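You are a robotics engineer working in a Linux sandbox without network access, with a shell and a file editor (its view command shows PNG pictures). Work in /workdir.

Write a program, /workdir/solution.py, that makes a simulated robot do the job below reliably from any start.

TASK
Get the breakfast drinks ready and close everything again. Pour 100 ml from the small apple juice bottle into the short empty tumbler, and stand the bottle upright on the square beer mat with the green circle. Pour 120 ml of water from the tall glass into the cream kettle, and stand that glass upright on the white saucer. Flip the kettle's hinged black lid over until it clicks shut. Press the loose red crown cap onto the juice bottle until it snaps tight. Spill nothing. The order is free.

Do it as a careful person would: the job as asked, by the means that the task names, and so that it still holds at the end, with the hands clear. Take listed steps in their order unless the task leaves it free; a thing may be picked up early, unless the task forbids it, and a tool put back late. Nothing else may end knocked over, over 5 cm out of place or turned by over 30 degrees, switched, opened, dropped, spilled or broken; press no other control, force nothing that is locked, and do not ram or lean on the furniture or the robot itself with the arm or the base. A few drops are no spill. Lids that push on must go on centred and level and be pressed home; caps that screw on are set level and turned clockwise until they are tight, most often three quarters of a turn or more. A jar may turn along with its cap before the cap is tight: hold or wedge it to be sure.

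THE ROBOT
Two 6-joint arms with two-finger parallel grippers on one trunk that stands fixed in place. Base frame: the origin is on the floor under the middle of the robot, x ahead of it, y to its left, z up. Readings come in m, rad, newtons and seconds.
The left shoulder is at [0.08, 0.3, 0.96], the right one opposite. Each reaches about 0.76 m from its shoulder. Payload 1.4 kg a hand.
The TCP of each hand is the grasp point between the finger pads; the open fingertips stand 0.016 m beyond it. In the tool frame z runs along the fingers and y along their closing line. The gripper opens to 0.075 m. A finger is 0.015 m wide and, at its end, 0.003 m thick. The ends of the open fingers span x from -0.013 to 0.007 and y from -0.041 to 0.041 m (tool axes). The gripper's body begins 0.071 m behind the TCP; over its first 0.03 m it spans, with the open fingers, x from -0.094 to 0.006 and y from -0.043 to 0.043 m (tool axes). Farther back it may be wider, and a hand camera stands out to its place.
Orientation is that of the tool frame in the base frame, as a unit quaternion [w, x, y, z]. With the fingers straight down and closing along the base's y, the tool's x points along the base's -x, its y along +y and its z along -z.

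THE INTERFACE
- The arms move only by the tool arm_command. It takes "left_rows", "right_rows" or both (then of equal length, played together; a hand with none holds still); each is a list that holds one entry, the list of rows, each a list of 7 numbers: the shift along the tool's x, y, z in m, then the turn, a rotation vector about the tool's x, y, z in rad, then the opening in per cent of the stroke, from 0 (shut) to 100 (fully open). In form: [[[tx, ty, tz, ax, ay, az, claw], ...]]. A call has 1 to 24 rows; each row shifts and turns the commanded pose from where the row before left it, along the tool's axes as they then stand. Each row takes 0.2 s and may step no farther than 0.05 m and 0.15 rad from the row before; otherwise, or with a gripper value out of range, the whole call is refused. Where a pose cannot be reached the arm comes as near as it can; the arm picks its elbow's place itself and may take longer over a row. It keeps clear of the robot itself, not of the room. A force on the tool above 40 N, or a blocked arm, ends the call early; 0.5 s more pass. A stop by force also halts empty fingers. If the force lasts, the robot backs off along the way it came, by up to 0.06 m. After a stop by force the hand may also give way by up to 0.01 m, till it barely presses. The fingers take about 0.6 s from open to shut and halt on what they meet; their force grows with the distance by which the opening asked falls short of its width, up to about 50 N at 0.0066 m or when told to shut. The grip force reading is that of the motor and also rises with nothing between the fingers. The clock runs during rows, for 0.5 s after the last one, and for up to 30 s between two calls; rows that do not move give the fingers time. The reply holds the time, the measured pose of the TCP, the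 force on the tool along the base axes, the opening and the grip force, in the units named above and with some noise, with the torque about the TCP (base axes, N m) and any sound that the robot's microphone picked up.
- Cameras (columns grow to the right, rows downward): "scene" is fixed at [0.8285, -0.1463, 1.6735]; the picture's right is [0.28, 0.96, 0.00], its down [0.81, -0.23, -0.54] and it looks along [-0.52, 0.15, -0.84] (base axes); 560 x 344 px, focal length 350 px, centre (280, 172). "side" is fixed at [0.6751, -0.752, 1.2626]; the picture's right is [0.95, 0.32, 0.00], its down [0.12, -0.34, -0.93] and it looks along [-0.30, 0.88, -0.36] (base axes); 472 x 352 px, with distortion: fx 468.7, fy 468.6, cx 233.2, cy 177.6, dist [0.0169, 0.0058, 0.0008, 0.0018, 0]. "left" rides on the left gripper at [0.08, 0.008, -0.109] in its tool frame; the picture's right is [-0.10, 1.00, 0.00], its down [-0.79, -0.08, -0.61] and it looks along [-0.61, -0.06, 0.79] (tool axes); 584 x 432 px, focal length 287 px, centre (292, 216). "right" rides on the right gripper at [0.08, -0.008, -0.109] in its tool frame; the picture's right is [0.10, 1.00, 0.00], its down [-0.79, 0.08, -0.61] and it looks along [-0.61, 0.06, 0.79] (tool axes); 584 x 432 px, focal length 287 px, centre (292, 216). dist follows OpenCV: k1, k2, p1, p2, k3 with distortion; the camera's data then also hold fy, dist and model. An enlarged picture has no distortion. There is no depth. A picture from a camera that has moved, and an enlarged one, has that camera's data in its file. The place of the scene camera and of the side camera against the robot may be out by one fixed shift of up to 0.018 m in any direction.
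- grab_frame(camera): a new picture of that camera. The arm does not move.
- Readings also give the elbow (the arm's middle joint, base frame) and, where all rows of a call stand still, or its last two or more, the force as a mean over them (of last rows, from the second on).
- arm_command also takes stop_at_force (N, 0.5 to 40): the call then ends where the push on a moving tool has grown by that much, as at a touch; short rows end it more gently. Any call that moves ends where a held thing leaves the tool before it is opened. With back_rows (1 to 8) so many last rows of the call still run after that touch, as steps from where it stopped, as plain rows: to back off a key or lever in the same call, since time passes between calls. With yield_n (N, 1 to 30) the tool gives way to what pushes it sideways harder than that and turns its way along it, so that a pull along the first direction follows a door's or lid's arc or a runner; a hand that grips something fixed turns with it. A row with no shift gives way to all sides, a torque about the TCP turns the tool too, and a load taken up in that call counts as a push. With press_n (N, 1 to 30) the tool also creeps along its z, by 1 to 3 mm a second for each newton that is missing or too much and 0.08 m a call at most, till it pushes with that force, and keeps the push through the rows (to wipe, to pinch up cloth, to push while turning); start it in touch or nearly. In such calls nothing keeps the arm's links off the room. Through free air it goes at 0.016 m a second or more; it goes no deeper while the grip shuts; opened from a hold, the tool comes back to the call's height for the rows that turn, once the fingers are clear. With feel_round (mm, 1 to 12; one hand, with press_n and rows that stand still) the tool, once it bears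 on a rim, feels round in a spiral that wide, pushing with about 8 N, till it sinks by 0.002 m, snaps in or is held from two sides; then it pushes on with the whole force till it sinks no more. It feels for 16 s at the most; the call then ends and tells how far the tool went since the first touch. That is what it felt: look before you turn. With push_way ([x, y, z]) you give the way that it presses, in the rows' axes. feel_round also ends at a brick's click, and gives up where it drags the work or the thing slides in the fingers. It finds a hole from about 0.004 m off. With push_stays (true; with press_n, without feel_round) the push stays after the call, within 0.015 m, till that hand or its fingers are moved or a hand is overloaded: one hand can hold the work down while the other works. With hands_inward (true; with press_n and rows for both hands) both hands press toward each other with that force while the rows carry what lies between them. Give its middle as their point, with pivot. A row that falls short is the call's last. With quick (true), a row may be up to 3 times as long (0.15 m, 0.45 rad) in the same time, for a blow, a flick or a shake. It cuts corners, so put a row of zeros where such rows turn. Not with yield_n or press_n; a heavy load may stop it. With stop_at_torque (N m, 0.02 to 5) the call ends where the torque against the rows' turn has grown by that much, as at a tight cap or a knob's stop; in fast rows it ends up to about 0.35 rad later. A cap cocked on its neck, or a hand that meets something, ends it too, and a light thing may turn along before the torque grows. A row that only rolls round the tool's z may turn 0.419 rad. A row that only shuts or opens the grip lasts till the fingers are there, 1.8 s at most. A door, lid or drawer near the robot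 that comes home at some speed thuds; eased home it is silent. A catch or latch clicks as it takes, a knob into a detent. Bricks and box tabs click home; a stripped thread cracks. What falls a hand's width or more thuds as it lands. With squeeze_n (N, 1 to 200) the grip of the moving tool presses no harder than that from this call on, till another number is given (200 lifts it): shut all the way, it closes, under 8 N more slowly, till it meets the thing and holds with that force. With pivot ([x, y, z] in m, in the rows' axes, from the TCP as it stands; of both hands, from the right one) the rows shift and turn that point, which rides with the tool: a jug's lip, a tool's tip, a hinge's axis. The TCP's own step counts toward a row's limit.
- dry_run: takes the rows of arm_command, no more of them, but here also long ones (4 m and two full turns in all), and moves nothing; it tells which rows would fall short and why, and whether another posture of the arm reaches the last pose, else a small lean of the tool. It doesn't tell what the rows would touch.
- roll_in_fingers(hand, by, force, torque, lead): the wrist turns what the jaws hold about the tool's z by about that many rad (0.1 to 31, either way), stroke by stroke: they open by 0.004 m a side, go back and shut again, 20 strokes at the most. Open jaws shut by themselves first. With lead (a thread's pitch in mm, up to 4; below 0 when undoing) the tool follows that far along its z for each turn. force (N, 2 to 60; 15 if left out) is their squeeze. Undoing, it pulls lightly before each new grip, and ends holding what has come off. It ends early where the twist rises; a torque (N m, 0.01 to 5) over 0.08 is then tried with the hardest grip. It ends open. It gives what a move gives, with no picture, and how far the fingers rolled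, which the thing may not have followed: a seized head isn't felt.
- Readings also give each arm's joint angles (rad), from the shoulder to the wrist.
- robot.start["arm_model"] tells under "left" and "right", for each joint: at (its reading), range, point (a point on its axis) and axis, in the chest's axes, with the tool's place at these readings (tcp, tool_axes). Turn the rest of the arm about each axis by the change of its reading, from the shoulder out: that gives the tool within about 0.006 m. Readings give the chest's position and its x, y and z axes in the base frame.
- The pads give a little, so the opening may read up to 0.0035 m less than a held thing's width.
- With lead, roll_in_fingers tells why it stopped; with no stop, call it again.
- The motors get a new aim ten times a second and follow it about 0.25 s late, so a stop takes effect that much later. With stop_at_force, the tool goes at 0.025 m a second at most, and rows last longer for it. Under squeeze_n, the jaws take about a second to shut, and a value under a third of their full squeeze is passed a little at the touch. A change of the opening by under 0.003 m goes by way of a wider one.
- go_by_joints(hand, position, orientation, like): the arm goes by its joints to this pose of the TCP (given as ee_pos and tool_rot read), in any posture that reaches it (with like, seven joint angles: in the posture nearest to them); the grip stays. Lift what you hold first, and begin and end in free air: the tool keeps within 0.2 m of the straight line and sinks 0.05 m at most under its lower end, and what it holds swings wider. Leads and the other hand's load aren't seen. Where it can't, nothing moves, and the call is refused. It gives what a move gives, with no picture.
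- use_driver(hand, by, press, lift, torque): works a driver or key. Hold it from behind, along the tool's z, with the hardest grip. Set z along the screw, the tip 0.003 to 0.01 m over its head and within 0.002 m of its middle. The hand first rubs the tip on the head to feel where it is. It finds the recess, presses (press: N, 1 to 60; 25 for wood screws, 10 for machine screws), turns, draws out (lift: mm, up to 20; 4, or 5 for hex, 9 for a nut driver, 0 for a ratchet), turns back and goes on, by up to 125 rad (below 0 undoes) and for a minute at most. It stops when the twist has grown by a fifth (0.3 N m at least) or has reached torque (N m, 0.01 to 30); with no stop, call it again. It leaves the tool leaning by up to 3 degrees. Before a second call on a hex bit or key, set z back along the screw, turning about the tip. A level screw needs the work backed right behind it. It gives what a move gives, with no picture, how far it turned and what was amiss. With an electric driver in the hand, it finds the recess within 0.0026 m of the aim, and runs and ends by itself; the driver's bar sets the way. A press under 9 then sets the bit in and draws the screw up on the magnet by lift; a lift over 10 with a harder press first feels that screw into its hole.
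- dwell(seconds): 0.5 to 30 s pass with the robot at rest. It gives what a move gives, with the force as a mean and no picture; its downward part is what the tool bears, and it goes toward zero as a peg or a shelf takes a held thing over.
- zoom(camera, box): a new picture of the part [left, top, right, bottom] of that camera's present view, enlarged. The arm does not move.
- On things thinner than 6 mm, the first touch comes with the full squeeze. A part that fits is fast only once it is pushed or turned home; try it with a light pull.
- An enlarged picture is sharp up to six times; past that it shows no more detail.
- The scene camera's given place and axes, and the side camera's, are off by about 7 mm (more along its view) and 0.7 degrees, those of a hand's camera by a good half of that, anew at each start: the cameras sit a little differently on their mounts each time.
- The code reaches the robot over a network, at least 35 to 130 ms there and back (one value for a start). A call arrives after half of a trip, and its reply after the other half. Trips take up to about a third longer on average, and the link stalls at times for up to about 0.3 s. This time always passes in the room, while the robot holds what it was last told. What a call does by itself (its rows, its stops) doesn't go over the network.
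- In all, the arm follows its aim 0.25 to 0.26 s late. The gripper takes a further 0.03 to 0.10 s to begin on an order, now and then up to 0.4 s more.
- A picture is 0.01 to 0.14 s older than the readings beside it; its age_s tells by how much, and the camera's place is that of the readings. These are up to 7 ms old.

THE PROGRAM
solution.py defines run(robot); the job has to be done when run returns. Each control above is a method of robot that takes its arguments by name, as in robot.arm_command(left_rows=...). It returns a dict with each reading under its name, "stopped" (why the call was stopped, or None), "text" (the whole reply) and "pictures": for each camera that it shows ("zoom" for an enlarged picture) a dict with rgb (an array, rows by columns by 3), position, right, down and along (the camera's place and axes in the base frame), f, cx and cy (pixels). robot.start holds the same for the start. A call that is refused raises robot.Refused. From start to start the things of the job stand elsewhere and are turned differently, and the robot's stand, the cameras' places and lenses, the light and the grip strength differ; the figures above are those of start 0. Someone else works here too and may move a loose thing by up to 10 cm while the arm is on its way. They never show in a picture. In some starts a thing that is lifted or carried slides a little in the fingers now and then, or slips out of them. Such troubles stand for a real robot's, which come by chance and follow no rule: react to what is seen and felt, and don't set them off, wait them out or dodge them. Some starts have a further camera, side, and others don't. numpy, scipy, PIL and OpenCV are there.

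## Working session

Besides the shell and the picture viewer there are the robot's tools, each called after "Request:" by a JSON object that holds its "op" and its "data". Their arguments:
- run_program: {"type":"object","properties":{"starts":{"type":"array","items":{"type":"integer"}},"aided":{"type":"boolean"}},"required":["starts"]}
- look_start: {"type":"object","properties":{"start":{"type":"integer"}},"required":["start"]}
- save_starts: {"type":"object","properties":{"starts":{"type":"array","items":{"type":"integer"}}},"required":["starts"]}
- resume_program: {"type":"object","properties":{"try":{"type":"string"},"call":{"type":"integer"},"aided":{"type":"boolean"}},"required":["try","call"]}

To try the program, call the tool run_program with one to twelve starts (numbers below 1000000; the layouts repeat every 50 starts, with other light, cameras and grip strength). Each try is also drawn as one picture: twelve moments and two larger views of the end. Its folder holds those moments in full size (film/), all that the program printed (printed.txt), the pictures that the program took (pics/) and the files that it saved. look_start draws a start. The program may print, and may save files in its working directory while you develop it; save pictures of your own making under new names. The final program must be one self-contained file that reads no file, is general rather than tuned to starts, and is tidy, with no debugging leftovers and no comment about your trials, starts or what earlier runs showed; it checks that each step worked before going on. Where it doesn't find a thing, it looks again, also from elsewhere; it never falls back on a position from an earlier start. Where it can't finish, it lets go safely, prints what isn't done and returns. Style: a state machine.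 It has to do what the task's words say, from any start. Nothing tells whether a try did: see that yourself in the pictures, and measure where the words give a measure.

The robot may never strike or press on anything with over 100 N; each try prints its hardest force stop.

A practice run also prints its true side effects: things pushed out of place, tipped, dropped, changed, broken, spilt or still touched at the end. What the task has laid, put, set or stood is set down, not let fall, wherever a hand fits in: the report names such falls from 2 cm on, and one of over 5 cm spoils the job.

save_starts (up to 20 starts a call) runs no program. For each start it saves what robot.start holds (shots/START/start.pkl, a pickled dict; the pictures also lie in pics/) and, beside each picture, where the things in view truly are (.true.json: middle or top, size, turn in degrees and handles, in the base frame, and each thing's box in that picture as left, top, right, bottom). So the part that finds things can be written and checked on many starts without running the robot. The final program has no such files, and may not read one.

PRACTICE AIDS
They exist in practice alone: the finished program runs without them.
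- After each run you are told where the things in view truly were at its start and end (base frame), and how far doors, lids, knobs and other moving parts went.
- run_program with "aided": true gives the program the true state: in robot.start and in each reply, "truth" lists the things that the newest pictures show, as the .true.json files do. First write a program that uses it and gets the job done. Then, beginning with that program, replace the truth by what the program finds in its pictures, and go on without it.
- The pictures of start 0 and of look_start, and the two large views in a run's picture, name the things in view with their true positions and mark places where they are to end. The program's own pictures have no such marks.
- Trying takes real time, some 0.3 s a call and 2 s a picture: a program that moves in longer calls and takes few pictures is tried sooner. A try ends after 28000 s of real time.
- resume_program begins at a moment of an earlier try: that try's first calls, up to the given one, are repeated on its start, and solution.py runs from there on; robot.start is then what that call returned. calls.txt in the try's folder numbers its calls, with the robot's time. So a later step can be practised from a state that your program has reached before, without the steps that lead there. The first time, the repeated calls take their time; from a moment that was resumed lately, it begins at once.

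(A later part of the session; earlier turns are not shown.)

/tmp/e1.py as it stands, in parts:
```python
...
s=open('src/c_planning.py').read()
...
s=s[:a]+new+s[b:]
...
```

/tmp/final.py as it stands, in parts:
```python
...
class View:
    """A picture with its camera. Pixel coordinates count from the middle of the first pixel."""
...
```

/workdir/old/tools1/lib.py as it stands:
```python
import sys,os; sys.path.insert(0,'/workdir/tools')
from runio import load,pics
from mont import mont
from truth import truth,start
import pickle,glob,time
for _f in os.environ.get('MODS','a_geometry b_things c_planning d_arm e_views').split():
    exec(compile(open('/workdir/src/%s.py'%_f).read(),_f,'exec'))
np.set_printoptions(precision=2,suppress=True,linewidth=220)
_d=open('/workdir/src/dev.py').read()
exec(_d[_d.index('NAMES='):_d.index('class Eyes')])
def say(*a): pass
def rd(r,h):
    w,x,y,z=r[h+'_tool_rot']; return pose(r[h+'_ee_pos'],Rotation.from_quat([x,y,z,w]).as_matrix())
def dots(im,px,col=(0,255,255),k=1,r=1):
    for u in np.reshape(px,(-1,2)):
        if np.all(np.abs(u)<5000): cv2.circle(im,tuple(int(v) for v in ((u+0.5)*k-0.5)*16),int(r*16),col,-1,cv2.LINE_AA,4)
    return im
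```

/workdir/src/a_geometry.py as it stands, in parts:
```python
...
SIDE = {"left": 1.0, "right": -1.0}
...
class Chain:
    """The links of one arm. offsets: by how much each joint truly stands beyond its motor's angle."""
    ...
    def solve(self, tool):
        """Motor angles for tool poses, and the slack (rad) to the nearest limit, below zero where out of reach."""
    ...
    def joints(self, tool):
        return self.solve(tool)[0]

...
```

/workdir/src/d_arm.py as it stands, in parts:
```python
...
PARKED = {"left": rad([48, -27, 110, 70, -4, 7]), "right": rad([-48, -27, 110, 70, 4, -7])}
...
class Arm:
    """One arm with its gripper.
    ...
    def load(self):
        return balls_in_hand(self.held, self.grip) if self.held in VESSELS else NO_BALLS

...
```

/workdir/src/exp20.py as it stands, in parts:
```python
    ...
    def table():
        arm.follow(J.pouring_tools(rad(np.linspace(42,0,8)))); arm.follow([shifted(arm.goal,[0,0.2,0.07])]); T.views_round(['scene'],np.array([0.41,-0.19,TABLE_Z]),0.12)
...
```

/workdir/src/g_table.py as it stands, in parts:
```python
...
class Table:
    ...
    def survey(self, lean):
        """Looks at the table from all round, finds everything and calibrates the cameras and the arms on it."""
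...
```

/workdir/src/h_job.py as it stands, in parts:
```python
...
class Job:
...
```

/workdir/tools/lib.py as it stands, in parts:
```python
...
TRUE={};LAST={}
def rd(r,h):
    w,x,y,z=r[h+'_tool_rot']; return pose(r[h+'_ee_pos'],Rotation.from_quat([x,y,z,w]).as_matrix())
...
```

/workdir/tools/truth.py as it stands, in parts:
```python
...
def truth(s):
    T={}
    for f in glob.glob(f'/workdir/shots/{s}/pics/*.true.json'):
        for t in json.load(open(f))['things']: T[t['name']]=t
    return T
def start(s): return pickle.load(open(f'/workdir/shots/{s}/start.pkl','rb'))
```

Request:
{"op": "run_program", "data": {"starts": [44,9,22,37,12,15], "aided": true}}

```text
start 44: the program crashed; ended at 119 s after 78 calls; force stops 5, the hardest at 40 N; side effects: none; picture: runs/069_start44/film.png
truly, at the start (base frame, m): apple juice bottle middle [0.442, 0.15, 0.841], turned -82.0 degrees; whisky tumbler middle [0.726, 0.193, 0.79], turned 166.0 degrees; beer mat middle [0.408, 0.301, 0.747], turned -48.0 degrees; highball glass middle [0.577, 0.007, 0.821], turned 115.0 degrees; kettle middle [0.555, -0.181, 0.844], turned 1.0 degrees; left saucer middle [0.31, -0.117, 0.753], turned -86.0 degrees; kettle lid middle [0.577, -0.18, 1.002], turned to 81.8 degrees (shut 0.0, open 82.0); kettle switch middle [0.58, -0.277, 0.768], turned to 0.0 degrees (shut 0.0, open 14.0); crown cap middle [0.35, 0.11, 0.75], turned 90.0 degrees; table menu middle [0.82, 0.19, 0.816], turned -90.0 degrees
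truly, at the end (base frame, m): apple juice bottle middle [0.442, 0.15, 0.841], turned -82.0 degrees; whisky tumbler middle [0.726, 0.193, 0.79], turned 166.0 degrees; beer mat middle [0.408, 0.301, 0.747], turned -48.0 degrees; highball glass middle [0.577, 0.007, 0.821], turned 115.0 degrees; kettle middle [0.555, -0.181, 0.844], turned 0.0 degrees; left saucer middle [0.31, -0.117, 0.753], turned -86.0 degrees; kettle lid middle [0.527, -0.18, 0.945], turned to -0.0 degrees (shut 0.0, open 82.0); kettle switch middle [0.58, -0.277, 0.768], turned to 0.0 degrees (shut 0.0, open 14.0); pepper pot middle [0.84, 0.02, 0.785], turned 90.0 degrees; salt cellar middle [0.84, 0.07, 0.785], turned 90.0 degrees; crown cap middle [0.35, 0.11, 0.75], turned 90.0 degrees
truly, parts that move: kettle lid turns from 0 (shut) to 82 (open) degrees: 81.8 at the start, -0 to 81.8 on the way, -0 at the end; kettle switch turns from 0 (shut) to 14 (open) degrees: 0 at the start, 0 to 0 on the way, 0 at the end
Traceback (most recent call last):
  File "solution.py", line 2218, in run
    T.park(arm)
    ~~~~~~^^^^^
  File "solution.py", line 1333, in park
    self.travel(arm, arm.chain.tool(PARKED[arm.hand]))
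    ~~~~~~~~~~~^^^^^^^^^^^^^^^^^^^^^^^^^^^^^^^^^^^^^^^
  File "solution.py", line 1317, in travel
    arm.travel(self.way(arm, goal))
    ~~~~~~~~~~^^^^^^^^^^^^^^^^^^^^^
  File "solution.py", line 856, in travel
    self.follow(path, *((0.14, 0.5) if self.held in VESSELS else (0.2, 0.68)))
    ~~~~~~~~~~~^^^^^^^^^^^^^^^^^^^^^^^^^^^^^^^^^^^^^^^^^^^^^^^^^^^^^^^^^^^^^^^
  File "solution.py", line 852, in follow
    self.send(self.aims_for(goals, first + (last - first) * done / marks[-1]))
    ~~~~~~~~~^^^^^^^^^^^^^^^^^^^^^^^^^^^^^^^^^^^^^^^^^^^^^^^^^^^^^^^^^^^^^^^^^
  File "solution.py", line 811, in send
    raise Trouble(reply["stopped"])
<run_path>.Trouble: stopped in row 1 (right hand): the force on the tool passed its limit at 40 N (the readings are from after the stop); the commanded pose is now the measured one

start 9: the program ran to its end; ended at 156 s after 104 calls; force stops 0; side effects: none; picture: runs/069_start9/film.png
truly, at the start (base frame, m): apple juice bottle middle [0.646, -0.024, 0.841], turned -76.0 degrees; whisky tumbler middle [0.739, 0.278, 0.79], turned -143.0 degrees; beer mat middle [0.472, 0.236, 0.747], turned -87.0 degrees; highball glass middle [0.551, -0.028, 0.821], turned 102.0 degrees; kettle middle [0.672, -0.23, 0.844], turned -3.0 degrees; left saucer middle [0.45, -0.232, 0.753], turned 52.0 degrees; kettle lid middle [0.694, -0.231, 1.002], turned to 81.8 degrees (shut 0.0, open 82.0); crown cap middle [0.4, 0.06, 0.75], turned 90.0 degrees; kettle switch middle [0.691, -0.328, 0.768], turned to 0.0 degrees (shut 0.0, open 14.0)
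truly, at the end (base frame, m): apple juice bottle middle [0.646, -0.024, 0.841], turned -76.0 degrees; whisky tumbler middle [0.739, 0.278, 0.79], turned -143.0 degrees; beer mat middle [0.472, 0.236, 0.747], turned -87.0 degrees; highball glass middle [0.551, -0.028, 0.821], turned 102.0 degrees; kettle middle [0.672, -0.23, 0.844], turned -3.0 degrees; left saucer middle [0.45, -0.232, 0.753], turned 52.0 degrees; kettle lid middle [0.644, -0.228, 0.945], turned to -0.0 degrees (shut 0.0, open 82.0); kettle switch middle [0.691, -0.328, 0.768], turned to 0.0 degrees (shut 0.0, open 14.0); pepper pot middle [0.89, -0.03, 0.785], turned 90.0 degrees; salt cellar middle [0.89, 0.02, 0.785], turned 90.0 degrees
truly, parts that move: kettle lid turns from 0 (shut) to 82 (open) degrees: 81.8 at the start, -0 to 81.9 on the way, -0 at the end; kettle switch turns from 0 (shut) to 14 (open) degrees: 0 at the start, 0 to 0 on the way, 0 at the end

start 22: the program ran to its end; ended at 156 s after 100 calls; force stops 0; side effects: none; picture: runs/069_start22/film.png
truly, at the start (base frame, m): apple juice bottle middle [0.599, 0.096, 0.841], turned -93.0 degrees; whisky tumbler middle [0.614, 0.291, 0.79], turned -16.0 degrees; beer mat middle [0.375, 0.274, 0.747], turned -4.0 degrees; highball glass middle [0.541, 0.181, 0.821], turned -150.0 degrees; kettle middle [0.607, -0.122, 0.844], turned 1.0 degrees; left saucer middle [0.371, -0.098, 0.753], turned -152.0 degrees; kettle lid middle [0.629, -0.121, 1.002], turned to 81.8 degrees (shut 0.0, open 82.0); crown cap middle [0.4, 0.16, 0.75], turned 90.0 degrees; kettle switch middle [0.633, -0.218, 0.768], turned to 0.0 degrees (shut 0.0, open 14.0)
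truly, at the end (base frame, m): apple juice bottle middle [0.599, 0.096, 0.841], turned -93.0 degrees; whisky tumbler middle [0.614, 0.291, 0.79], turned -16.0 degrees; beer mat middle [0.375, 0.274, 0.747], turned -4.0 degrees; highball glass middle [0.541, 0.181, 0.821], turned -150.0 degrees; kettle middle [0.607, -0.122, 0.844], turned 1.0 degrees; left saucer middle [0.371, -0.098, 0.753], turned -152.0 degrees; kettle lid middle [0.579, -0.121, 0.945], turned to -0.0 degrees (shut 0.0, open 82.0); kettle switch middle [0.633, -0.218, 0.768], turned to 0.0 degrees (shut 0.0, open 14.0); pepper pot middle [0.89, 0.07, 0.785], turned 90.0 degrees
truly, parts that move: kettle lid turns from 0 (shut) to 82 (open) degrees: 81.8 at the start, -0 to 81.8 on the way, -0 at the end; kettle switch turns from 0 (shut) to 14 (open) degrees: 0 at the start, 0 to 0 on the way, 0 at the end

start 37: the program ran to its end; ended at 164 s after 101 calls; force stops 0; side effects: none; picture: runs/069_start37/film.png
truly, at the start (base frame, m): apple juice bottle middle [0.626, 0.111, 0.841], turned 31.0 degrees; whisky tumbler middle [0.477, 0.23, 0.79], turned 14.0 degrees; beer mat middle [0.277, 0.287, 0.747], turned -15.0 degrees; highball glass middle [0.486, 0.025, 0.821], turned -13.0 degrees; kettle middle [0.566, -0.122, 0.844], turned -2.0 degrees; left saucer middle [0.279, -0.123, 0.753], turned -6.0 degrees; kettle lid middle [0.588, -0.123, 1.002], turned to 81.8 degrees (shut 0.0, open 82.0); kettle switch middle [0.586, -0.22, 0.768], turned to 0.0 degrees (shut 0.0, open 14.0); crown cap middle [0.3, 0.11, 0.75], turned 90.0 degrees; table menu middle [0.77, 0.19, 0.816], turned -90.0 degrees
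truly, at the end (base frame, m): apple juice bottle middle [0.626, 0.111, 0.841], turned 31.0 degrees; whisky tumbler middle [0.477, 0.23, 0.79], turned 14.0 degrees; beer mat middle [0.277, 0.287, 0.747], turned -15.0 degrees; highball glass middle [0.486, 0.025, 0.821], turned -13.0 degrees; kettle middle [0.566, -0.122, 0.844], turned -2.0 degrees; left saucer middle [0.279, -0.123, 0.753], turned -6.0 degrees; kettle lid middle [0.538, -0.121, 0.945], turned to -0.0 degrees (shut 0.0, open 82.0); kettle switch middle [0.586, -0.22, 0.768], turned to 0.0 degrees (shut 0.0, open 14.0); pepper pot middle [0.79, 0.02, 0.785], turned 90.0 degrees; salt cellar middle [0.79, 0.07, 0.785], turned 90.0 degrees
truly, parts that move: kettle lid turns from 0 (shut) to 82 (open) degrees: 81.8 at the start, -0 to 81.8 on the way, -0 at the end; kettle switch turns from 0 (shut) to 14 (open) degrees: 0 at the start, 0 to 0 on the way, 0 at the end

start 12: the program ran to its end; ended at 162 s after 102 calls; force stops 0; side effects: none; picture: runs/069_start12/film.png
truly, at the start (base frame, m): apple juice bottle middle [0.571, 0.107, 0.841], turned -162.0 degrees; whisky tumbler middle [0.555, 0.335, 0.79], turned 25.0 degrees; beer mat middle [0.314, 0.299, 0.747], turned -16.0 degrees; highball glass middle [0.584, 0.003, 0.821], turned 69.0 degrees; kettle middle [0.631, -0.192, 0.844], turned -8.0 degrees; left saucer middle [0.356, -0.165, 0.753], turned 45.0 degrees; kettle lid middle [0.653, -0.194, 1.002], turned to 81.8 degrees (shut 0.0, open 82.0); crown cap middle [0.35, 0.11, 0.75], turned 90.0 degrees; kettle switch middle [0.641, -0.291, 0.768], turned to 0.0 degrees (shut 0.0, open 14.0); table menu middle [0.82, 0.19, 0.816], turned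 -90.0 degrees
truly, at the end (base frame, m): apple juice bottle middle [0.571, 0.107, 0.841], turned -162.0 degrees; whisky tumbler middle [0.555, 0.335, 0.79], turned 25.0 degrees; beer mat middle [0.314, 0.299, 0.747], turned -16.0 degrees; highball glass middle [0.584, 0.003, 0.821], turned 69.0 degrees; kettle middle [0.631, -0.192, 0.844], turned -9.0 degrees; left saucer middle [0.356, -0.165, 0.753], turned 45.0 degrees; kettle lid middle [0.603, -0.187, 0.945], turned to -0.0 degrees (shut 0.0, open 82.0); kettle switch middle [0.641, -0.291, 0.768], turned to 0.0 degrees (shut 0.0, open 14.0); pepper pot middle [0.84, 0.02, 0.785], turned 90.0 degrees; salt cellar middle [0.84, 0.07, 0.785], turned 90.0 degrees
truly, parts that move: kettle lid turns from 0 (shut) to 82 (open) degrees: 81.8 at the start, -0 to 81.8 on the way, -0 at the end; kettle switch turns from 0 (shut) to 14 (open) degrees: 0 at the start, 0 to 0 on the way, 0 at the end

start 15: the program ran to its end; ended at 167 s after 107 calls; force stops 0; side effects: none; picture: runs/069_start15/film.png
truly, at the start (base frame, m): apple juice bottle middle [0.486, 0.042, 0.841], turned 112.0 degrees; whisky tumbler middle [0.697, 0.256, 0.79], turned 50.0 degrees; beer mat middle [0.389, 0.272, 0.747], turned 69.0 degrees; highball glass middle [0.596, 0.036, 0.821], turned 169.0 degrees; kettle middle [0.679, -0.178, 0.844], turned -17.0 degrees; left saucer middle [0.398, -0.194, 0.753], turned 90.0 degrees; kettle lid middle [0.7, -0.184, 1.002], turned to 81.8 degrees (shut 0.0, open 82.0); crown cap middle [0.35, 0.11, 0.75], turned 90.0 degrees; kettle switch middle [0.675, -0.277, 0.768], turned to 0.0 degrees (shut 0.0, open 14.0); table menu middle [0.82, 0.19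, 0.816], turned -90.0 degrees
truly, at the end (base frame, m): apple juice bottle middle [0.486, 0.042, 0.841], turned 112.0 degrees; whisky tumbler middle [0.697, 0.256, 0.79], turned 50.0 degrees; beer mat middle [0.389, 0.272, 0.747], turned 69.0 degrees; highball glass middle [0.596, 0.036, 0.821], turned 169.0 degrees; kettle middle [0.679, -0.178, 0.844], turned -17.0 degrees; left saucer middle [0.398, -0.194, 0.753], turned 90.0 degrees; kettle lid middle [0.652, -0.169, 0.945], turned to -0.0 degrees (shut 0.0, open 82.0); kettle switch middle [0.675, -0.277, 0.768], turned to 0.0 degrees (shut 0.0, open 14.0); pepper pot middle [0.84, 0.02, 0.785], turned 90.0 degrees; salt cellar middle [0.84, 0.07, 0.785], turned 90.0 degrees
truly, parts that move: kettle lid turns from 0 (shut) to 82 (open) degrees: 81.8 at the start, -0 to 81.8 on the way, -0 at the end; kettle switch turns from 0 (shut) to 14 (open) degrees: 0 at the start, 0 to 0 on the way, 0 at the end
```

```bash
cd /workdir; for s in 44 9 22 37 12 15; do echo == $s; grep -E "PLAN|BEHIND|STROKE|TROUBLE|AFTER|SHUT|REPLY|lid plan" runs/068_start$s/out.txt | cut -c1-150; done; tail -13 /tmp/pc.txt
```

```text
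== 44
== 9
== 22
== 37
== 12
== 15
34/1 | bl p21 -34 35 23 g 50 [49 23 47 41] | cl p 0  3 10 [5 6 24] | gr p20 24 19 21 g158 [33 35 46 36] | lr 48 [26 49]  29s
35/1 | gr p10 32 22 31 g149 [49 32 42 40] | lr 48 [26 50] | bl p21 25 33 25 g 54 [46 41 41 35] | cl p20 35 35 [30 38 33]  kettle[-49.  35.] 22s
36/1 | gr p10 33 25 33 g131 [46 23 23 40] | lr 48 [27 50] | bl p21 25 34 22 g 50 [48 39 54 34] | cl p12 35 35 [36 30 34]  19s
37/1 | gl p10 34 31 35 g 58 [39 47 51 36] | lr 36 [16 51] | br p21 25 33 25 g 50 [30 25 25 34] | cl p 0 35 29 [35 32 34]  cap[  3. -82.] 11s
38/1 | bl p21 25 34 24 g 51 [40 31 31 47] | cl p12 35 35 [35 38 34] | gr p10 34 22 29 g150 [48 49 33 37] | lr 48 [28 50]  20s
39/1 | bl p21 25 34 24 g 50 [43 36 36 30] | cl p12 33 35 [35 36 34] | gr p10 26 31 29 g 60 [38 NONE 51 37] | lr 46 [26 52]  bottle[39. 29.] 13s
40/1 | bl p21 23 34 22 g 50 [49 28 42 34] | cl p 0 31 28 [31 31 34] | gr p10 34 29 29 g 57 [43 30 50 37] | ll 47 [26 55]  17s
41/1 | gl p10 31 31 33 g 58 [36 31 35 47] | lr 48 [26 53] | bl p21 16 33 22 g 53 [35 26 43 29] | cl p 0 35 26 [40 32 34]  bottle[ 57. -70.] 17s
42/1 | bl p21 25 33 25 g 53 [36 33 50 37] | cl p20 35 35 [30 38 33] | gr p15 27 32 22 g 57 [31 26 34 28] | lr 47 [26 49]  22s
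43/1 | gl p10 33 30 35 g 62 [45 34 32 36] | lr 39 [13 58] | bl p21 25 34 24 g 50 [43 35 35 52] | cl p12 35 35 [40 38 34]  tumbler[ 4. 61.] 13s
44/1 | bl p21 25 33 23 g 50 [25 23 23 29] | cl p12 35 35 [34 36 34] | gl p10 34 31 35 g 58 [49 37 36 47] | lr 36 [17 53]  12s
45/1 | bl p21 25 33 21 g 51 [42 44 44 42] | cl p 0 31 33 [33 33 34] | gr p10 32 31 29 g 64 [35 36 35 37] | lr 43 [22 58]  cap[-44.  61.] 16s
46/1 | gl p10 32 26 35 g 57 [30 29 29 37] | lr 47 [28 55] | bl p21 25 33 23 g 51 [39 52 52 29] | cl p12 35 35 [32 33 34]  17sgrep: runs/068_start44/out.txt: No such file or directory
grep: runs/068_start9/out.txt: No such file or directory
grep: runs/068_start22/out.txt: No such file or directory
grep: runs/068_start37/out.txt: No such file or directory
grep: runs/068_start12/out.txt: No such file or directory
grep: runs/068_start15/out.txt: No such file or directory
```

```bash
cd /workdir; for s in 44 9 22 37 12 15; do echo == $s; grep -E "PLAN|BEHIND|STROKE|TROUBLE|AFTER|SHUT|REPLY|lid plan" runs/069_start$s/out.txt | cut -c1-140; done
```

```text
== 44
[35] PLAN old right [36.8] [87.4, -23.4] [62. 33. 63. 47. 28.]
[38]   BEHIND old 0 lid [0.577, -0.18, 1.002] kettle [2.3, 0.7, -0.5] tool err [-4.2, -0.1, -1.8]
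[40]   STROKE old 0 at 72 lid z 1.001 kettle [2.3, 1.3, -1.5] tool err [-1.6, 0.8, 5.8]
[41]    REPLY arm_command None ['heard: click']
[42]   STROKE old 0 at 30 lid z 0.945 kettle [2.3, 1.3, -1.5] tool err [-4.1, 0.8, -2.8]
[47]   STROKE old 0.008 at 30 lid z 0.945 kettle [2.3, 1.3, -1.5] tool err [2.6, -0.7, -0.2]
[50]    REPLY arm_command stopped in row 3 (right hand): the force on the tool passed its limit at 40 N (the readings are from after the sto
[51]    REPLY go_by_joints stopped (right hand): the force on the tool passed its limit at 40 N (the readings are from after the stop); the 
[51]   TROUBLE stopped in row 3 (right hand): the force on the tool passed its limit at 40 N (the readings are from after the stop); the com
[53]   AFTER [0.527, -0.18, 0.945] [2.3, 1.3, -1.5]
[53] PLAN new right [37.2] [59.3, -26.7] [73. 19. 74. 55. 61.]
[56]   BEHIND new -0.008 lid [0.527, -0.18, 0.945] kettle [2.3, 1.3, -1.5] tool err [10.0, -2.8, 24.2]
[58]   STROKE new -0.008 at 30 lid z 0.945 kettle [2.3, 1.3, -1.5] tool err [14.8, -0.6, 19.8]
[62]   BEHIND new 0 lid [0.527, -0.18, 0.945] kettle [2.3, 1.3, -1.5] tool err [3.0, -0.8, 0.2]
[64]   STROKE new 0 at 72 lid z 0.945 kettle [2.3, 1.3, -1.5] tool err [4.6, -1.4, 7.1]
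[66]   STROKE new 0 at 30 lid z 0.945 kettle [2.3, 1.3, -1.5] tool err [2.8, -1.9, 1.2]
[71]   STROKE new 0.008 at 30 lid z 0.945 kettle [2.3, 1.3, -1.5] tool err [-0.7, -0.8, -4.6]
[74]    REPLY go_by_joints stopped (right hand): the force on the tool passed its limit at 40 N (the readings are from after the stop); the 
[75]    REPLY arm_command stopped in row 1 (right hand): the force on the tool passed its limit at 40 N (the readings are from after the sto
[76]   TROUBLE stopped in row 1 (right hand): the force on the tool passed its limit at 40 N (the readings are from after the stop); the com
[77]    REPLY arm_command stopped in row 1 (right hand): the force on the tool passed its limit at 40 N (the readings are from after the sto
== 9
[35] PLAN old right [29.4] [84.6, -26.8] [47.  5. 45. 49. 15.]
[38]   BEHIND old 0 lid [0.694, -0.231, 1.002] kettle [-3.4, -0.3, 0.9] tool err [1.1, -1.5, 2.8]
[39]    REPLY arm_command None ['heard: click']
[40]   STROKE old 0 at 72 lid z 0.945 kettle [-3.4, -0.3, 0.9] tool err [2.7, 3.6, -6.2]
[42]   STROKE old 0 at 30 lid z 0.945 kettle [-3.4, -0.3, 0.9] tool err [4.7, 4.1, -0.1]
[47]   STROKE old 0.008 at 30 lid z 0.945 kettle [-3.4, -0.3, 0.9] tool err [-0.6, -1.7, -11.1]
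[52]   STROKE old 0.016 at 30 lid z 0.945 kettle [-3.4, -0.3, 0.9] tool err [0.1, -0.2, -5.9]
[55]   AFTER [0.644, -0.228, 0.945] [-3.4, -0.3, 0.9]
[55] PLAN new right [20.0] [63.3, -24.8] [ 67.   4.  60.  33. -52.]
[58]   BEHIND new -0.008 lid [0.644, -0.228, 0.945] kettle [-3.4, -0.3, 0.9] tool err [-0.2, 0.9, -1.1]
[60]   STROKE new -0.008 at 30 lid z 0.945 kettle [-3.4, -0.3, 0.9] tool err [-0.9, 1.9, -9.0]
[63]   BEHIND new 0 lid [0.644, -0.228, 0.945] kettle [-3.4, -0.3, 0.9] tool err [0.3, 2.4, -0.6]
[65]   STROKE new 0 at 72 lid z 0.945 kettle [-3.4, -0.3, 0.9] tool err [-3.4, 2.1, -11.4]
[67]   STROKE new 0 at 30 lid z 0.945 kettle [-3.4, -0.3, 0.9] tool err [0.4, -0.3, -4.3]
[71]   STROKE new 0.008 at 30 lid z 0.945 kettle [-3.4, -0.3, 0.9] tool err [-0.6, -0.6, -2.4]
[76]   STROKE new 0.016 at 30 lid z 0.945 kettle [-3.4, -0.3, 0.9] tool err [3.3, -0.8, -4.3]
[80]   STROKE new 0.024 at 30 lid z 0.945 kettle [-3.4, -0.3, 0.9] tool err [0.4, 0.5, -2.8]
[83]   AFTER [0.644, -0.228, 0.945] [-3.4, -0.3, 0.9]
[87]    lid plan right [-179.2, 17.2]
[104] TROUBLE the lid did not click
== 22
[35] PLAN old right [32.8] [88.0, -22.5] [44. 25. 44. 50. 31.]
[38]   BEHIND old 0 lid [0.624, -0.121, 1.001] kettle [-1.2, -2.1, -0.5] tool err [-0.4, 0.4, -7.7]
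[39]    REPLY arm_command None ['heard: click']
[40]   STROKE old 0 at 72 lid z 0.945 kettle [-1.2, -2.1, -0.5] tool err [-2.8, -1.3, -15.8]
[42]   STROKE old 0 at 30 lid z 0.945 kettle [-1.2, -2.1, -0.5] tool err [-3.1, -0.4, -9.9]
[47]   STROKE old 0.008 at 30 lid z 0.945 kettle [-1.2, -2.1, -0.5] tool err [-2.8, 0.9, 1.5]
[52]   STROKE old 0.016 at 30 lid z 0.945 kettle [-1.2, -2.1, -0.5] tool err [3.8, 0.0, 4.4]
[55]   AFTER [0.579, -0.121, 0.945] [-1.2, -2.1, -0.5]
[55] PLAN new right [30.4] [65.3, -24.1] [65.  9. 53. 54. 47.]
[58]   BEHIND new -0.008 lid [0.579, -0.121, 0.945] kettle [-1.2, -2.1, -0.5] tool err [1.0, 1.3, -9.1]
[60]   STROKE new -0.008 at 30 lid z 0.945 kettle [-1.2, -2.1, -0.5] tool err [2.4, 2.7, -10.3]
[64]   BEHIND new 0 lid [0.579, -0.121, 0.945] kettle [-1.2, -2.1, -0.5] tool err [0.1, -0.1, -2.4]
[66]   STROKE new 0 at 72 lid z 0.945 kettle [-1.2, -2.1, -0.5] tool err [-1.2, 0.5, -4.9]
[68]   STROKE new 0 at 30 lid z 0.945 kettle [-1.2, -2.1, -0.5] tool err [1.4, 1.0, -1.0]
[73]   STROKE new 0.008 at 30 lid z 0.945 kettle [-1.2, -2.1, -0.5] tool err [-3.8, -1.0, -4.1]
[75]    REPLY arm_command stopped in row 1 (right hand): the arm was blocked; the commanded pose is now the measured one ['stopped in row 1 
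[76]   TROUBLE stopped in row 1 (right hand): the arm was blocked; the commanded pose is now the measured one
[78]   AFTER [0.579, -0.121, 0.945] [-1.2, -2.1, -0.5]
[82]    lid plan right [22.9, 29.4]
[100] TROUBLE the lid did not click
== 37
[35] PLAN old right [36.4] [88.1, -23.0] [45. 39. 43. 51. 49.]
[38]   BEHIND old 0 lid [0.588, -0.123, 1.002] kettle [-0.9, 0.3, -0.9] tool err [0.4, -0.9, -0.1]
[39]    REPLY arm_command None ['heard: click']
[40]   STROKE old 0 at 72 lid z 0.945 kettle [-0.9, 0.3, -0.9] tool err [1.3, 0.1, -4.5]
[42]   STROKE old 0 at 30 lid z 0.945 kettle [-0.9, 0.3, -0.9] tool err [0.4, 0.4, -4.1]
[46]   STROKE old 0.008 at 30 lid z 0.945 kettle [-0.9, 0.3, -0.9] tool err [-0.0, -0.2, -1.6]
[50]   STROKE old 0.016 at 30 lid z 0.945 kettle [-0.9, 0.3, -0.9] tool err [0.4, 0.0, -1.9]
[53]   AFTER [0.538, -0.121, 0.945] [-0.9, 0.3, -0.9]
[53] PLAN new right [40.0] [69.0, -25.6] [75. 12. 76. 49. 42.]
[56]   BEHIND new -0.008 lid [0.538, -0.121, 0.945] kettle [-0.9, 0.3, -0.9] tool err [0.4, 1.2, -1.8]
[58]   STROKE new -0.008 at 30 lid z 0.945 kettle [-0.9, 0.3, -0.9] tool err [1.9, 2.1, -1.8]
[62]   BEHIND new 0 lid [0.538, -0.121, 0.945] kettle [-0.9, 0.3, -0.9] tool err [-0.6, 0.8, -3.9]
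[64]   STROKE new 0 at 72 lid z 0.945 kettle [-0.9, 0.3, -0.9] tool err [-1.3, 0.2, -7.1]
[66]   STROKE new 0 at 30 lid z 0.945 kettle [-0.9, 0.3, -0.9] tool err [0.3, -0.7, -2.5]
[70]   STROKE new 0.008 at 30 lid z 0.945 kettle [-0.9, 0.3, -0.9] tool err [-1.0, -0.4, -3.7]
[74]   STROKE new 0.016 at 30 lid z 0.945 kettle [-0.9, 0.3, -0.9] tool err [0.7, -1.0, -1.9]
[78]   STROKE new 0.024 at 30 lid z 0.945 kettle [-0.9, 0.3, -0.9] tool err [-0.4, -0.5, -1.7]
[81]   AFTER [0.538, -0.121, 0.945] [-0.9, 0.3, -0.9]
[85]    lid plan right [26.3, 39.0]
[101] TROUBLE the lid did not click
== 12
[35] PLAN old right [33.2] [89.9, -20.6] [36. 30. 47. 42. 35.]
[37]   BEHIND old 0 lid [0.653, -0.194, 1.002] kettle [4.2, 0.6, 0.1] tool err [-2.3, -0.5, 0.8]
[38]    REPLY arm_command None ['heard: click']
[39]   STROKE old 0 at 72 lid z 0.945 kettle [4.2, 0.0, 1.1] tool err [0.4, 0.1, -4.3]
[41]   STROKE old 0 at 30 lid z 0.945 kettle [4.2, 0.0, 1.1] tool err [0.9, 0.1, 0.3]
[46]   STROKE old 0.008 at 30 lid z 0.945 kettle [4.2, 0.0, 1.1] tool err [5.5, -1.1, 0.4]
[51]   STROKE old 0.016 at 30 lid z 0.945 kettle [4.2, 0.0, 1.1] tool err [10.9, -0.7, 12.4]
[54]   AFTER [0.603, -0.187, 0.945] [4.2, 0.0, 1.1]
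[54] PLAN new right [31.2] [70.0, -24.7] [60. 13. 73. 39. 28.]
[57]   BEHIND new -0.008 lid [0.603, -0.187, 0.945] kettle [4.2, 0.0, 1.1] tool err [-0.5, -1.0, -2.2]
[59]   STROKE new -0.008 at 30 lid z 0.945 kettle [4.2, 0.0, 1.1] tool err [1.0, 0.4, -1.8]
[62]   BEHIND new 0 lid [0.603, -0.187, 0.945] kettle [4.2, 0.0, 1.1] tool err [-0.7, -0.4, 2.8]
[64]   STROKE new 0 at 72 lid z 0.945 kettle [4.2, 0.0, 1.1] tool err [-1.2, -0.7, -1.8]
[66]   STROKE new 0 at 30 lid z 0.945 kettle [4.2, 0.0, 1.1] tool err [0.6, -0.0, 2.4]
[70]   STROKE new 0.008 at 30 lid z 0.945 kettle [4.2, 0.0, 1.1] tool err [0.3, -0.2, 1.5]
[74]   STROKE new 0.016 at 30 lid z 0.945 kettle [4.2, 0.0, 1.1] tool err [-0.7, 0.8, 0.5]
[78]   STROKE new 0.024 at 30 lid z 0.945 kettle [4.2, 0.0, 1.1] tool err [0.0, -0.5, 2.0]
[81]   AFTER [0.603, -0.187, 0.945] [4.2, 0.0, 1.1]
[85]    lid plan right [10.6, 33.1]
[102] TROUBLE the lid did not click
== 15
[35] PLAN old right [31.4] [87.7, -23.3] [30. 21. 30. 52. 42.]
[38]   BEHIND old 0 lid [0.7, -0.184, 1.002] kettle [-2.3, 0.3, 0.3] tool err [0.2, 0.2, -4.6]
[39]    REPLY arm_command None ['heard: click']
[40]   STROKE old 0 at 72 lid z 0.945 kettle [-2.3, 0.3, 0.3] tool err [2.1, 0.8, -10.2]
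[42]   STROKE old 0 at 30 lid z 0.945 kettle [-2.3, 0.3, 0.3] tool err [1.2, 0.3, -10.1]
[47]   STROKE old 0.008 at 30 lid z 0.945 kettle [-2.3, 0.3, 0.3] tool err [3.4, -0.2, 3.8]
[52]   STROKE old 0.016 at 30 lid z 0.945 kettle [-2.3, 0.3, 0.3] tool err [2.6, -1.0, -25.3]
[55]   AFTER [0.652, -0.169, 0.945] [-2.3, 0.3, 0.3]
[55] PLAN new right [31.1] [67.3, -26.7] [ 65.   1.  61.  41. -33.]
[58]   BEHIND new -0.008 lid [0.652, -0.169, 0.945] kettle [-2.3, 0.3, 0.3] tool err [-0.2, 0.5, -0.4]
[60]   STROKE new -0.008 at 30 lid z 0.945 kettle [-2.3, 0.3, 0.3] tool err [-0.4, 0.6, -4.3]
[63]   BEHIND new 0 lid [0.652, -0.169, 0.945] kettle [-2.3, 0.3, 0.3] tool err [-0.1, -0.9, -2.4]
[65]   STROKE new 0 at 72 lid z 0.945 kettle [-2.3, 0.3, 0.3] tool err [0.5, -1.7, -5.9]
[67]   STROKE new 0 at 30 lid z 0.945 kettle [-2.3, 0.3, 0.3] tool err [0.1, -0.8, -4.9]
[72]   STROKE new 0.008 at 30 lid z 0.945 kettle [-2.3, 0.3, 0.3] tool err [1.4, -0.8, -11.1]
[77]   STROKE new 0.016 at 30 lid z 0.945 kettle [-2.3, 0.3, 0.3] tool err [1.0, -0.1, -8.2]
[82]   STROKE new 0.024 at 30 lid z 0.945 kettle [-2.3, 0.3, 0.3] tool err [0.6, 0.1, -5.7]
[85]   AFTER [0.652, -0.169, 0.945] [-2.3, 0.3, 0.3]
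[89]    lid plan right [-179.5, 29.2]
[107] TROUBLE the lid did not click
```

View /workdir/runs/069_start44/film.png

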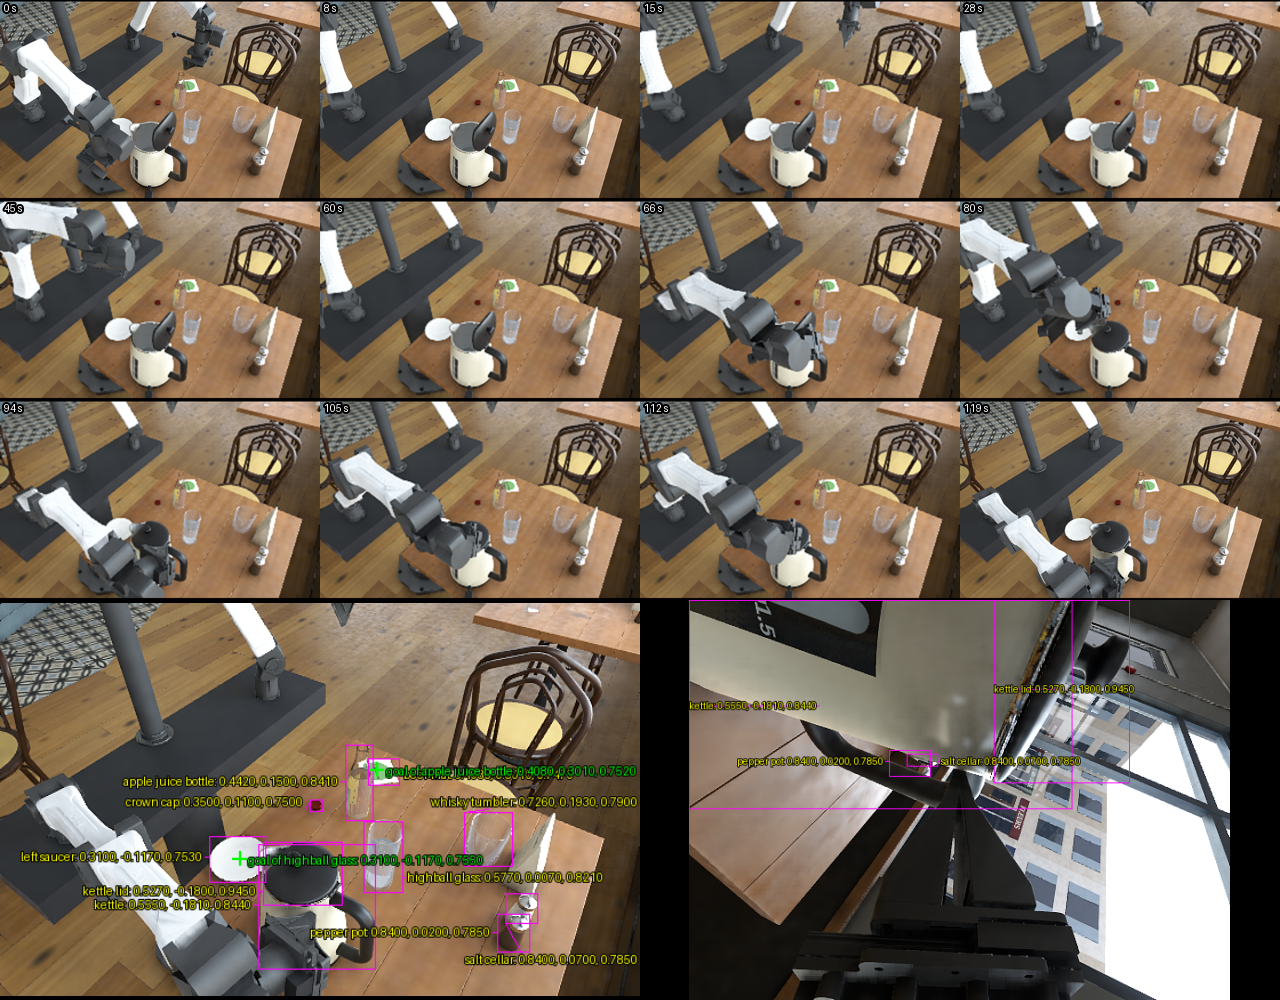

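```bash
cd /workdir; cat > /tmp/f1.py <<'E'
import sys; A=sys.argv[1:]
exec(open('/workdir/tools/lib.py').read())
L=load(A[0]); h=A[3]
for i in range(int(A[1]),min(int(A[2]),len(L))):
    n,kw,r,dt=L[i]
    if n in('zoom','grab_frame'): continue
    q,sl=Chain(h).solve(rd(r,h))
    print(i,n[:6],len(kw.get(h+'_rows',[[]])[0]),'t%.1f'%r['time'],(np.array(r[h+'_ee_pos'])*1e3).round(),np.degrees(q).round(),'slack %.2f'%sl,np.degrees(r[h+'_joint angles']).round()[[1,3]],r[h+'_contact_force'],(r['stopped'] or '')[:50])
E
OMP_NUM_THREADS=1 python3 /tmp/f1.py 069_start44 35 79 right; echo;  OMP_NUM_THREADS=1 python3 /tmp/f1.py 069_start22 35 41 right; OMP_NUM_THREADS=1 python3 /tmp/f1.py 069_start22 72 78 right
```

```text
Traceback (most recent call last):
  File "/tmp/f1.py", line 5, in <module>
    n,kw,r,dt=L[i]
    ^^^^^^^^^
ValueError: not enough values to unpack (expected 4, got 3)
Traceback (most recent call last):
  File "/tmp/f1.py", line 5, in <module>
    n,kw,r,dt=L[i]
    ^^^^^^^^^
ValueError: not enough values to unpack (expected 4, got 3)
Traceback (most recent call last):
  File "/tmp/f1.py", line 5, in <module>
    n,kw,r,dt=L[i]
    ^^^^^^^^^
ValueError: not enough values to unpack (expected 4, got 3)
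```

```bash
cd /workdir; sed -i 's/n,kw,r,dt=L\[i\]/n,kw,r=L[i][:3]/' /tmp/f1.py; export OMP_NUM_THREADS=1; python3 /tmp/f1.py 069_start44 35 79 right; echo; python3 /tmp/f1.py 069_start22 35 41 right; python3 /tmp/f1.py 069_start22 72 78 right
```

```text
36 arm_co 15 t66.5 [ 622. -214. 1045.] [ -3.  49.  35.  54.  47. -20.] slack 0.08 [49. 35.] [0.8, 0.2, -0.3] 
37 go_by_ 0 t67.3 [ 612. -213. 1040.] [ -3.  49.  36.  57.  48. -20.] slack 0.09 [48. 36.] [-4.8, 0.6, -2.6] 
39 arm_co 8 t69.6 [ 556. -212. 1057.] [ -3.  30.  63.  48.  47. -21.] slack 0.58 [30. 63.] [6.4, -1.8, 5.2] 
41 arm_co 8 t71.9 [ 503. -210. 1014.] [ -1.  20.  82.  46.  41. -24.] slack 0.69 [21. 82.] [5.0, -0.4, 1.5] 
43 arm_co 9 t74.4 [ 614. -211. 1044.] [ -2.  47.  38.  54.  48. -20.] slack 0.11 [47. 38.] [-13.9, 1.8, -6.1] 
44 arm_co 1 t75.4 [ 620. -217. 1052.] [ -3.  51.  30.  58.  48. -20.] slack 0.02 [51. 29.] [-11.7, 2.5, -3.6] 
45 go_by_ 0 t76.2 [ 616. -218. 1042.] [ -3.  52.  29.  61.  48. -20.] slack 0.01 [52. 29.] [-10.6, 2.5, -5.3] 
46 arm_co 14 t79.6 [ 504. -217. 1019.] [ -1.  21.  80.  48.  41. -25.] slack 0.69 [21. 80.] [9.2, -2.2, 4.1] 
48 arm_co 9 t82.1 [ 618. -219. 1048.] [ -3.  52.  27.  61.  48. -21.] slack -0.01 [52. 27.] [-10.5, 1.6, -4.5] 
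49 arm_co 1 t83.2 [ 618. -222. 1055.] [ -4.  54.  22.  64.  48. -21.] slack -0.04 [54. 23.] [-20.9, 1.7, -8.0] 
50 arm_co 15 t84.3 [ 612. -224. 1020.] [ -4.  54.  29.  63.  49. -21.] slack 0.01 [54. 29.] [-4.2, 0.3, -7.0] stopped in row 3 (right hand): the force on the to
51 go_by_ 0 t85.3 [ 598. -223.  993.] [ -4.  55.  31.  66.  49. -21.] slack 0.03 [55. 31.] [0.5, 0.8, -1.1] stopped (right hand): the force on the tool passed
52 arm_co 15 t89.0 [ 196. -447. 1064.] [-46. -23. 104.  77.   0.  -7.] slack 0.20 [-23. 104.] [2.0, -1.5, 3.4] 
54 arm_co 20 t94.2 [ 592. -208.  987.] [-7. 55. 45. 50. 67.  1.] slack 0.23 [55. 45.] [-13.2, 4.7, -3.3] 
55 go_by_ 0 t95.2 [ 612. -212. 1033.] [-7. 57. 33. 51. 68.  0.] slack 0.05 [56. 34.] [-14.1, 3.7, -2.9] 
57 arm_co 9 t97.7 [ 546. -208. 1019.] [-3. 40. 52. 62. 46. -8.] slack 0.37 [40. 52.] [9.7, -1.9, 2.9] 
59 arm_co 7 t99.8 [ 611. -208. 1031.] [-7. 55. 36. 49. 67.  1.] slack 0.09 [56. 36.] [-14.0, 3.5, -4.5] 
60 arm_co 1 t100.6 [ 601. -216. 1003.] [-7. 58. 36. 55. 68. -2.] slack 0.09 [58. 36.] [-1.5, 1.0, -1.5] 
61 go_by_ 0 t101.4 [ 606. -218. 1008.] [-8. 58. 35. 54. 68. -1.] slack 0.07 [58. 35.] [12.7, -3.3, 2.2] 
63 arm_co 6 t103.3 [ 568. -218. 1023.] [-8. 45. 52. 54. 64. -6.] slack 0.29 [45. 52.] [0.6, -0.4, -0.7] 
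65 arm_co 6 t105.2 [ 534. -217.  999.] [-4. 40. 57. 63. 46. -9.] slack 0.44 [40. 57.] [8.6, -1.2, 2.9] 
67 arm_co 7 t107.4 [ 604. -218. 1016.] [-8. 57. 35. 54. 67. -2.] slack 0.08 [56. 36.] [-14.9, 4.0, -4.1] 
68 arm_co 1 t108.2 [ 603. -225. 1013.] [-8. 59. 31. 59. 68. -4.] slack 0.03 [59. 31.] [-6.8, 2.9, -0.8] 
69 go_by_ 0 t109.0 [ 599. -225.  980.] [-8. 62. 32. 60. 68. -3.] slack 0.04 [62. 32.] [0.9, -0.2, -2.6] 
70 arm_co 10 t111.6 [ 530. -225.  992.] [ -5.  41.  56.  66.  46. -11.] slack 0.39 [41. 56.] [9.1, -2.6, 3.7] 
72 arm_co 7 t113.8 [ 603. -225. 1006.] [-8. 61. 29. 60. 68. -4.] slack 0.01 [60. 30.] [-12.4, 3.0, -2.2] 
73 arm_co 1 t114.8 [ 602. -232. 1010.] [-9. 62. 26. 63. 68. -6.] slack -0.02 [62. 25.] [-12.1, 4.7, -2.0] 
74 go_by_ 0 t115.7 [ 594. -241.  967.] [-10.  65.  31.  64.  70.  -6.] slack 0.02 [65. 30.] [-29.0, 10.6, -10.8] stopped (right hand): the force on the tool passed
75 arm_co 10 t116.3 [ 586. -240.  947.] [-10.  67.  31.  67.  70.  -6.] slack 0.03 [67. 32.] [-12.7, 5.8, -4.3] stopped in row 1 (right hand): the force on the to
76 go_by_ 0 t117.2 [ 580. -239.  939.] [-11.  67.  32.  68.  70.  -6.] slack 0.04 [67. 33.] [-20.4, 7.4, -5.4] 
77 arm_co 15 t117.9 [ 578. -239.  927.] [-11.  69.  31.  70.  70.  -6.] slack 0.03 [69. 32.] [8.3, -3.5, -1.0] stopped in row 1 (right hand): the force on the to
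78 go_by_ 0 t118.7 [ 579. -242.  933.] [-11.  68.  32.  69.  70.  -6.] slack 0.04 [68. 32.] [-2.2, 1.2, 1.6] 

36 arm_co 19 t66.9 [ 678. -151. 1025.] [ 5. 54. 35. 34. 34.  7.] slack 0.07 [54. 35.] [7.1, 0.0, 3.2] 
37 go_by_ 0 t67.8 [ 676. -150. 1005.] [ 5. 55. 38. 34. 34.  7.] slack 0.11 [55. 38.] [-10.4, -1.0, -1.9] 
39 arm_co 8 t70.0 [ 612. -153. 1007.] [ 5. 37. 65. 28. 33.  5.] slack 0.69 [37. 65.] [0.5, 0.4, -1.4] 
72 arm_co 11 t118.0 [ 575. -162.  980.] [ 3. 42. 57. 47. 40.  1.] slack 0.49 [42. 57.] [7.7, -1.0, -1.1] 
74 arm_co 8 t120.3 [ 677. -157.  997.] [-1. 68. 28. 22. 64. 20.] slack -0.00 [68. 28.] [-3.8, 0.6, 0.5] 
75 arm_co 1 t121.7 [ 677. -167.  967.] [-2. 75. 18. 29. 65. 20.] slack -0.05 [75. 19.] [6.7, 0.5, -3.1] stopped in row 1 (right hand): the arm was blocked
76 go_by_ 0 t122.5 [ 677. -167.  972.] [-2. 75. 18. 29. 65. 20.] slack -0.05 [74. 19.] [3.8, 0.9, -0.5] 
77 arm_co 19 t127.0 [ 203. -447. 1045.] [-47. -27. 111.  70.   4.  -6.] slack 0.32 [-27. 111.] [0.5, 2.2, -4.2] 
```

```bash
cd /workdir; ls runs/069_start44/pics/*.png | sed 's/.*\///' | tr '\n' ' '; echo; ls runs/067_start44/pics/*.png | sed 's/.*\///' | awk -F_ '$1>155 && $1<250' | tr '\n' ' '; cat > /tmp/y1.py <<'E'
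exec(open('/workdir/tools/lib.py').read())
import json
from PIL import Image
def dump(*a,**k): return ''
def say(*a): print(*a)
R='/workdir/runs/067_start44/pics/'
def pic(f):
    p=json.load(open(f[:-4]+'.json')); p['rgb']=np.array(Image.open(f).convert('RGB')); return p
F=[f for f in sorted(glob.glob(R+'*.png')) if not os.path.basename(f).startswith('000')]
class Fake:
    def __init__(s): s.start=start(44); s.i=0
    def grab_frame(s,camera):
        f=F[s.i]; s.i+=1; p=pic(f); assert camera in f
        if camera in SIDE:
            a=J.arms[camera]; a.reading=View(camera,p).given@np.linalg.inv(J.table.lenses[camera].on_tool); a.motors=a.nominal.joints(a.reading)
        return {'pictures':{camera:p}}
    def zoom(s,camera,box):
        f=F[s.i]; s.i+=1; return {'pictures':{'zoom':pic(f)}}
def swing(s,j): s.motors=j
Arm.swing_to=swing
TRUE.update(truth(44)); J=Job(Fake())
for h,a in J.arms.items(): a.motors=PARKED[h]; a.width=0
J.table.survey(0)
E
OMP_NUM_THREADS=1 python3 /tmp/y1.py | cut -c1-330; grep -n "def fittings" -A22 src/f_finding.py; grep -n "^def fit" -A28 src/f_finding.py | tail -32
```

```text
000_left.png 000_right.png 000_scene.png 000_side.png 006_scene.png 008_left.png 011_left.png 013_left.png 016_left.png 018_left.png 024_right.png 026_right.png 028_right.png 031_right.png 033_right.png 036_zoom.png 038_zoom.png 039_zoom.png 040_zoom.png 041_zoom.png 042_zoom.png 043_zoom.png 047_zoom.png 049_zoom.png 052_zoom.png 058_zoom.png 065_zoom.png 069_zoom.png 071_zoom.png 076_zoom.png 078_zoom.png 081_zoom.png 087_zoom.png 
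156_zoom.png 157_zoom.png 158_zoom.png 160_zoom.png 164_zoom.png 180_zoom.png 181_zoom.png 182_zoom.png 183_zoom.png 185_zoom.png 187_zoom.png 203_zoom.png 204_zoom.png 205_zoom.png 206_zoom.png 209_zoom.png 212_zoom.png 227_zoom.png 228_zoom.png 229_zoom.png 230_zoom.png 231_zoom.png 234_zoom.png 237_zoom.png 238_zoom.png 240_zoom.png 241_zoom.png       locate kettle  ['scene', 'left', 'left', 'left', 'left', 'left', 'right', 'right', 'right', 'right', 'right'] reach 0.34 moved [3.8, -238.6, 0.0] q 0.60 seen 5.81 err [0.3, 2.9, -1.0]
      kettle yaw 3.3 most 180 err [0.3, 2.9, 2.3]
      locate glass  ['scene', 'left', 'left', 'left', 'left', 'left', 'right', 'right', 'right', 'right', 'right'] reach 0.34 moved [56.8, -52.2, 0.0] q 0.58 seen 8.46 err [-0.2, 0.8]
      locate tumbler  ['scene', 'left', 'left', 'left', 'left', 'left', 'right', 'right', 'right', 'right', 'right'] reach 0.34 moved [205.4, 135.6, 0.0] q 0.56 seen 6.49 err [-0.6, 2.6]
      locate bottle  ['scene', 'left', 'left', 'left', 'left', 'left', 'right', 'right', 'right', 'right', 'right'] reach 0.34 moved [-78.4, 91.0, 0.0] q 0.47 seen 7.80 err [-0.4, 1.0]
   survey fitting 0.89 of 54 {'cap': [-2.0, 1.1], 'mat': [-2.0, 1.0], 'saucer': [-0.6, 0.7], 'kettle': [2.7, 1.2, 2.3], 'glass': [-0.3, -0.4], 'tumbler': [-0.5, 0.3], 'bottle': [-0.9, -0.0]}
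71:def fit(views, edges_of, frame, reach, blockers=NO_BALLS, finest=0.0006):
72-    """The pose near a frame that suits the views best, its edges' mean agreement, and how many views' worth showed.
73-
74-    reach: how far to search along and about the frame's axes; turns count as arcs at the distance of PIVOT.
75-    """
76-    reach = np.array(reach, float)
77-    for step in [step for step in (0.007, 0.002, 0.0006, 0.0002) if finest <= step < reach.max() / 1.5]:
78-        moves = grid(reach, step)
79-        frames = frame @ pose(PIVOT + moves[:, :3], rot(moves[:, 3:] / PIVOT[2])) @ pose(-PIVOT)
80-        total = np.zeros((2, len(frames)))
81-        for view in views:
82-            edge_map = EdgeMap(view, frame[:3, 3], 0.4 * step, blockers)
83-            for part in np.array_split(np.arange(len(frames)), len(frames) // 800 + 1):
84-                points, tangents, weights = edges_of(frames[part], view.camera[:3, 3], 18 if len(frames) > 3000 else 48)
85-                total[:, part] += np.array(edge_map.agreement(points, tangents, weights)) / weights.shape[-1]
86-        best = total[0].argmax()
87-        frame, (score, seen), reach = frames[best], total[:, best], np.minimum(reach, 1.3 * step)
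88-    return frame, score / max(seen, 0.3), seen
89-
90-
91-def match(edge_map, name, frame, reach):
92-    """The shift in pixels by which a thing's outline suits a view best; its agreement and its share in sight."""
93-    edges, scale = outline(name, frame, edge_map.view.camera[:3, 3], 48), edge_map.view.scale(frame[:3, 3])
94-    step = 0.7 * max(1.0, 0.0007 * scale)
95-    shifts = grid([reach * scale] * 2, step)
96-    for _ in range(2):
97-        scores, seen = np.array(edge_map.agreement(*edges, shifts[:, None])) / max(edges[2].sum(), 1)
98-        shift, score, share = shifts[scores.argmax()], scores.max(), seen[scores.argmax()]
99-        shifts = shift + grid([step] * 2, step / 7)
```

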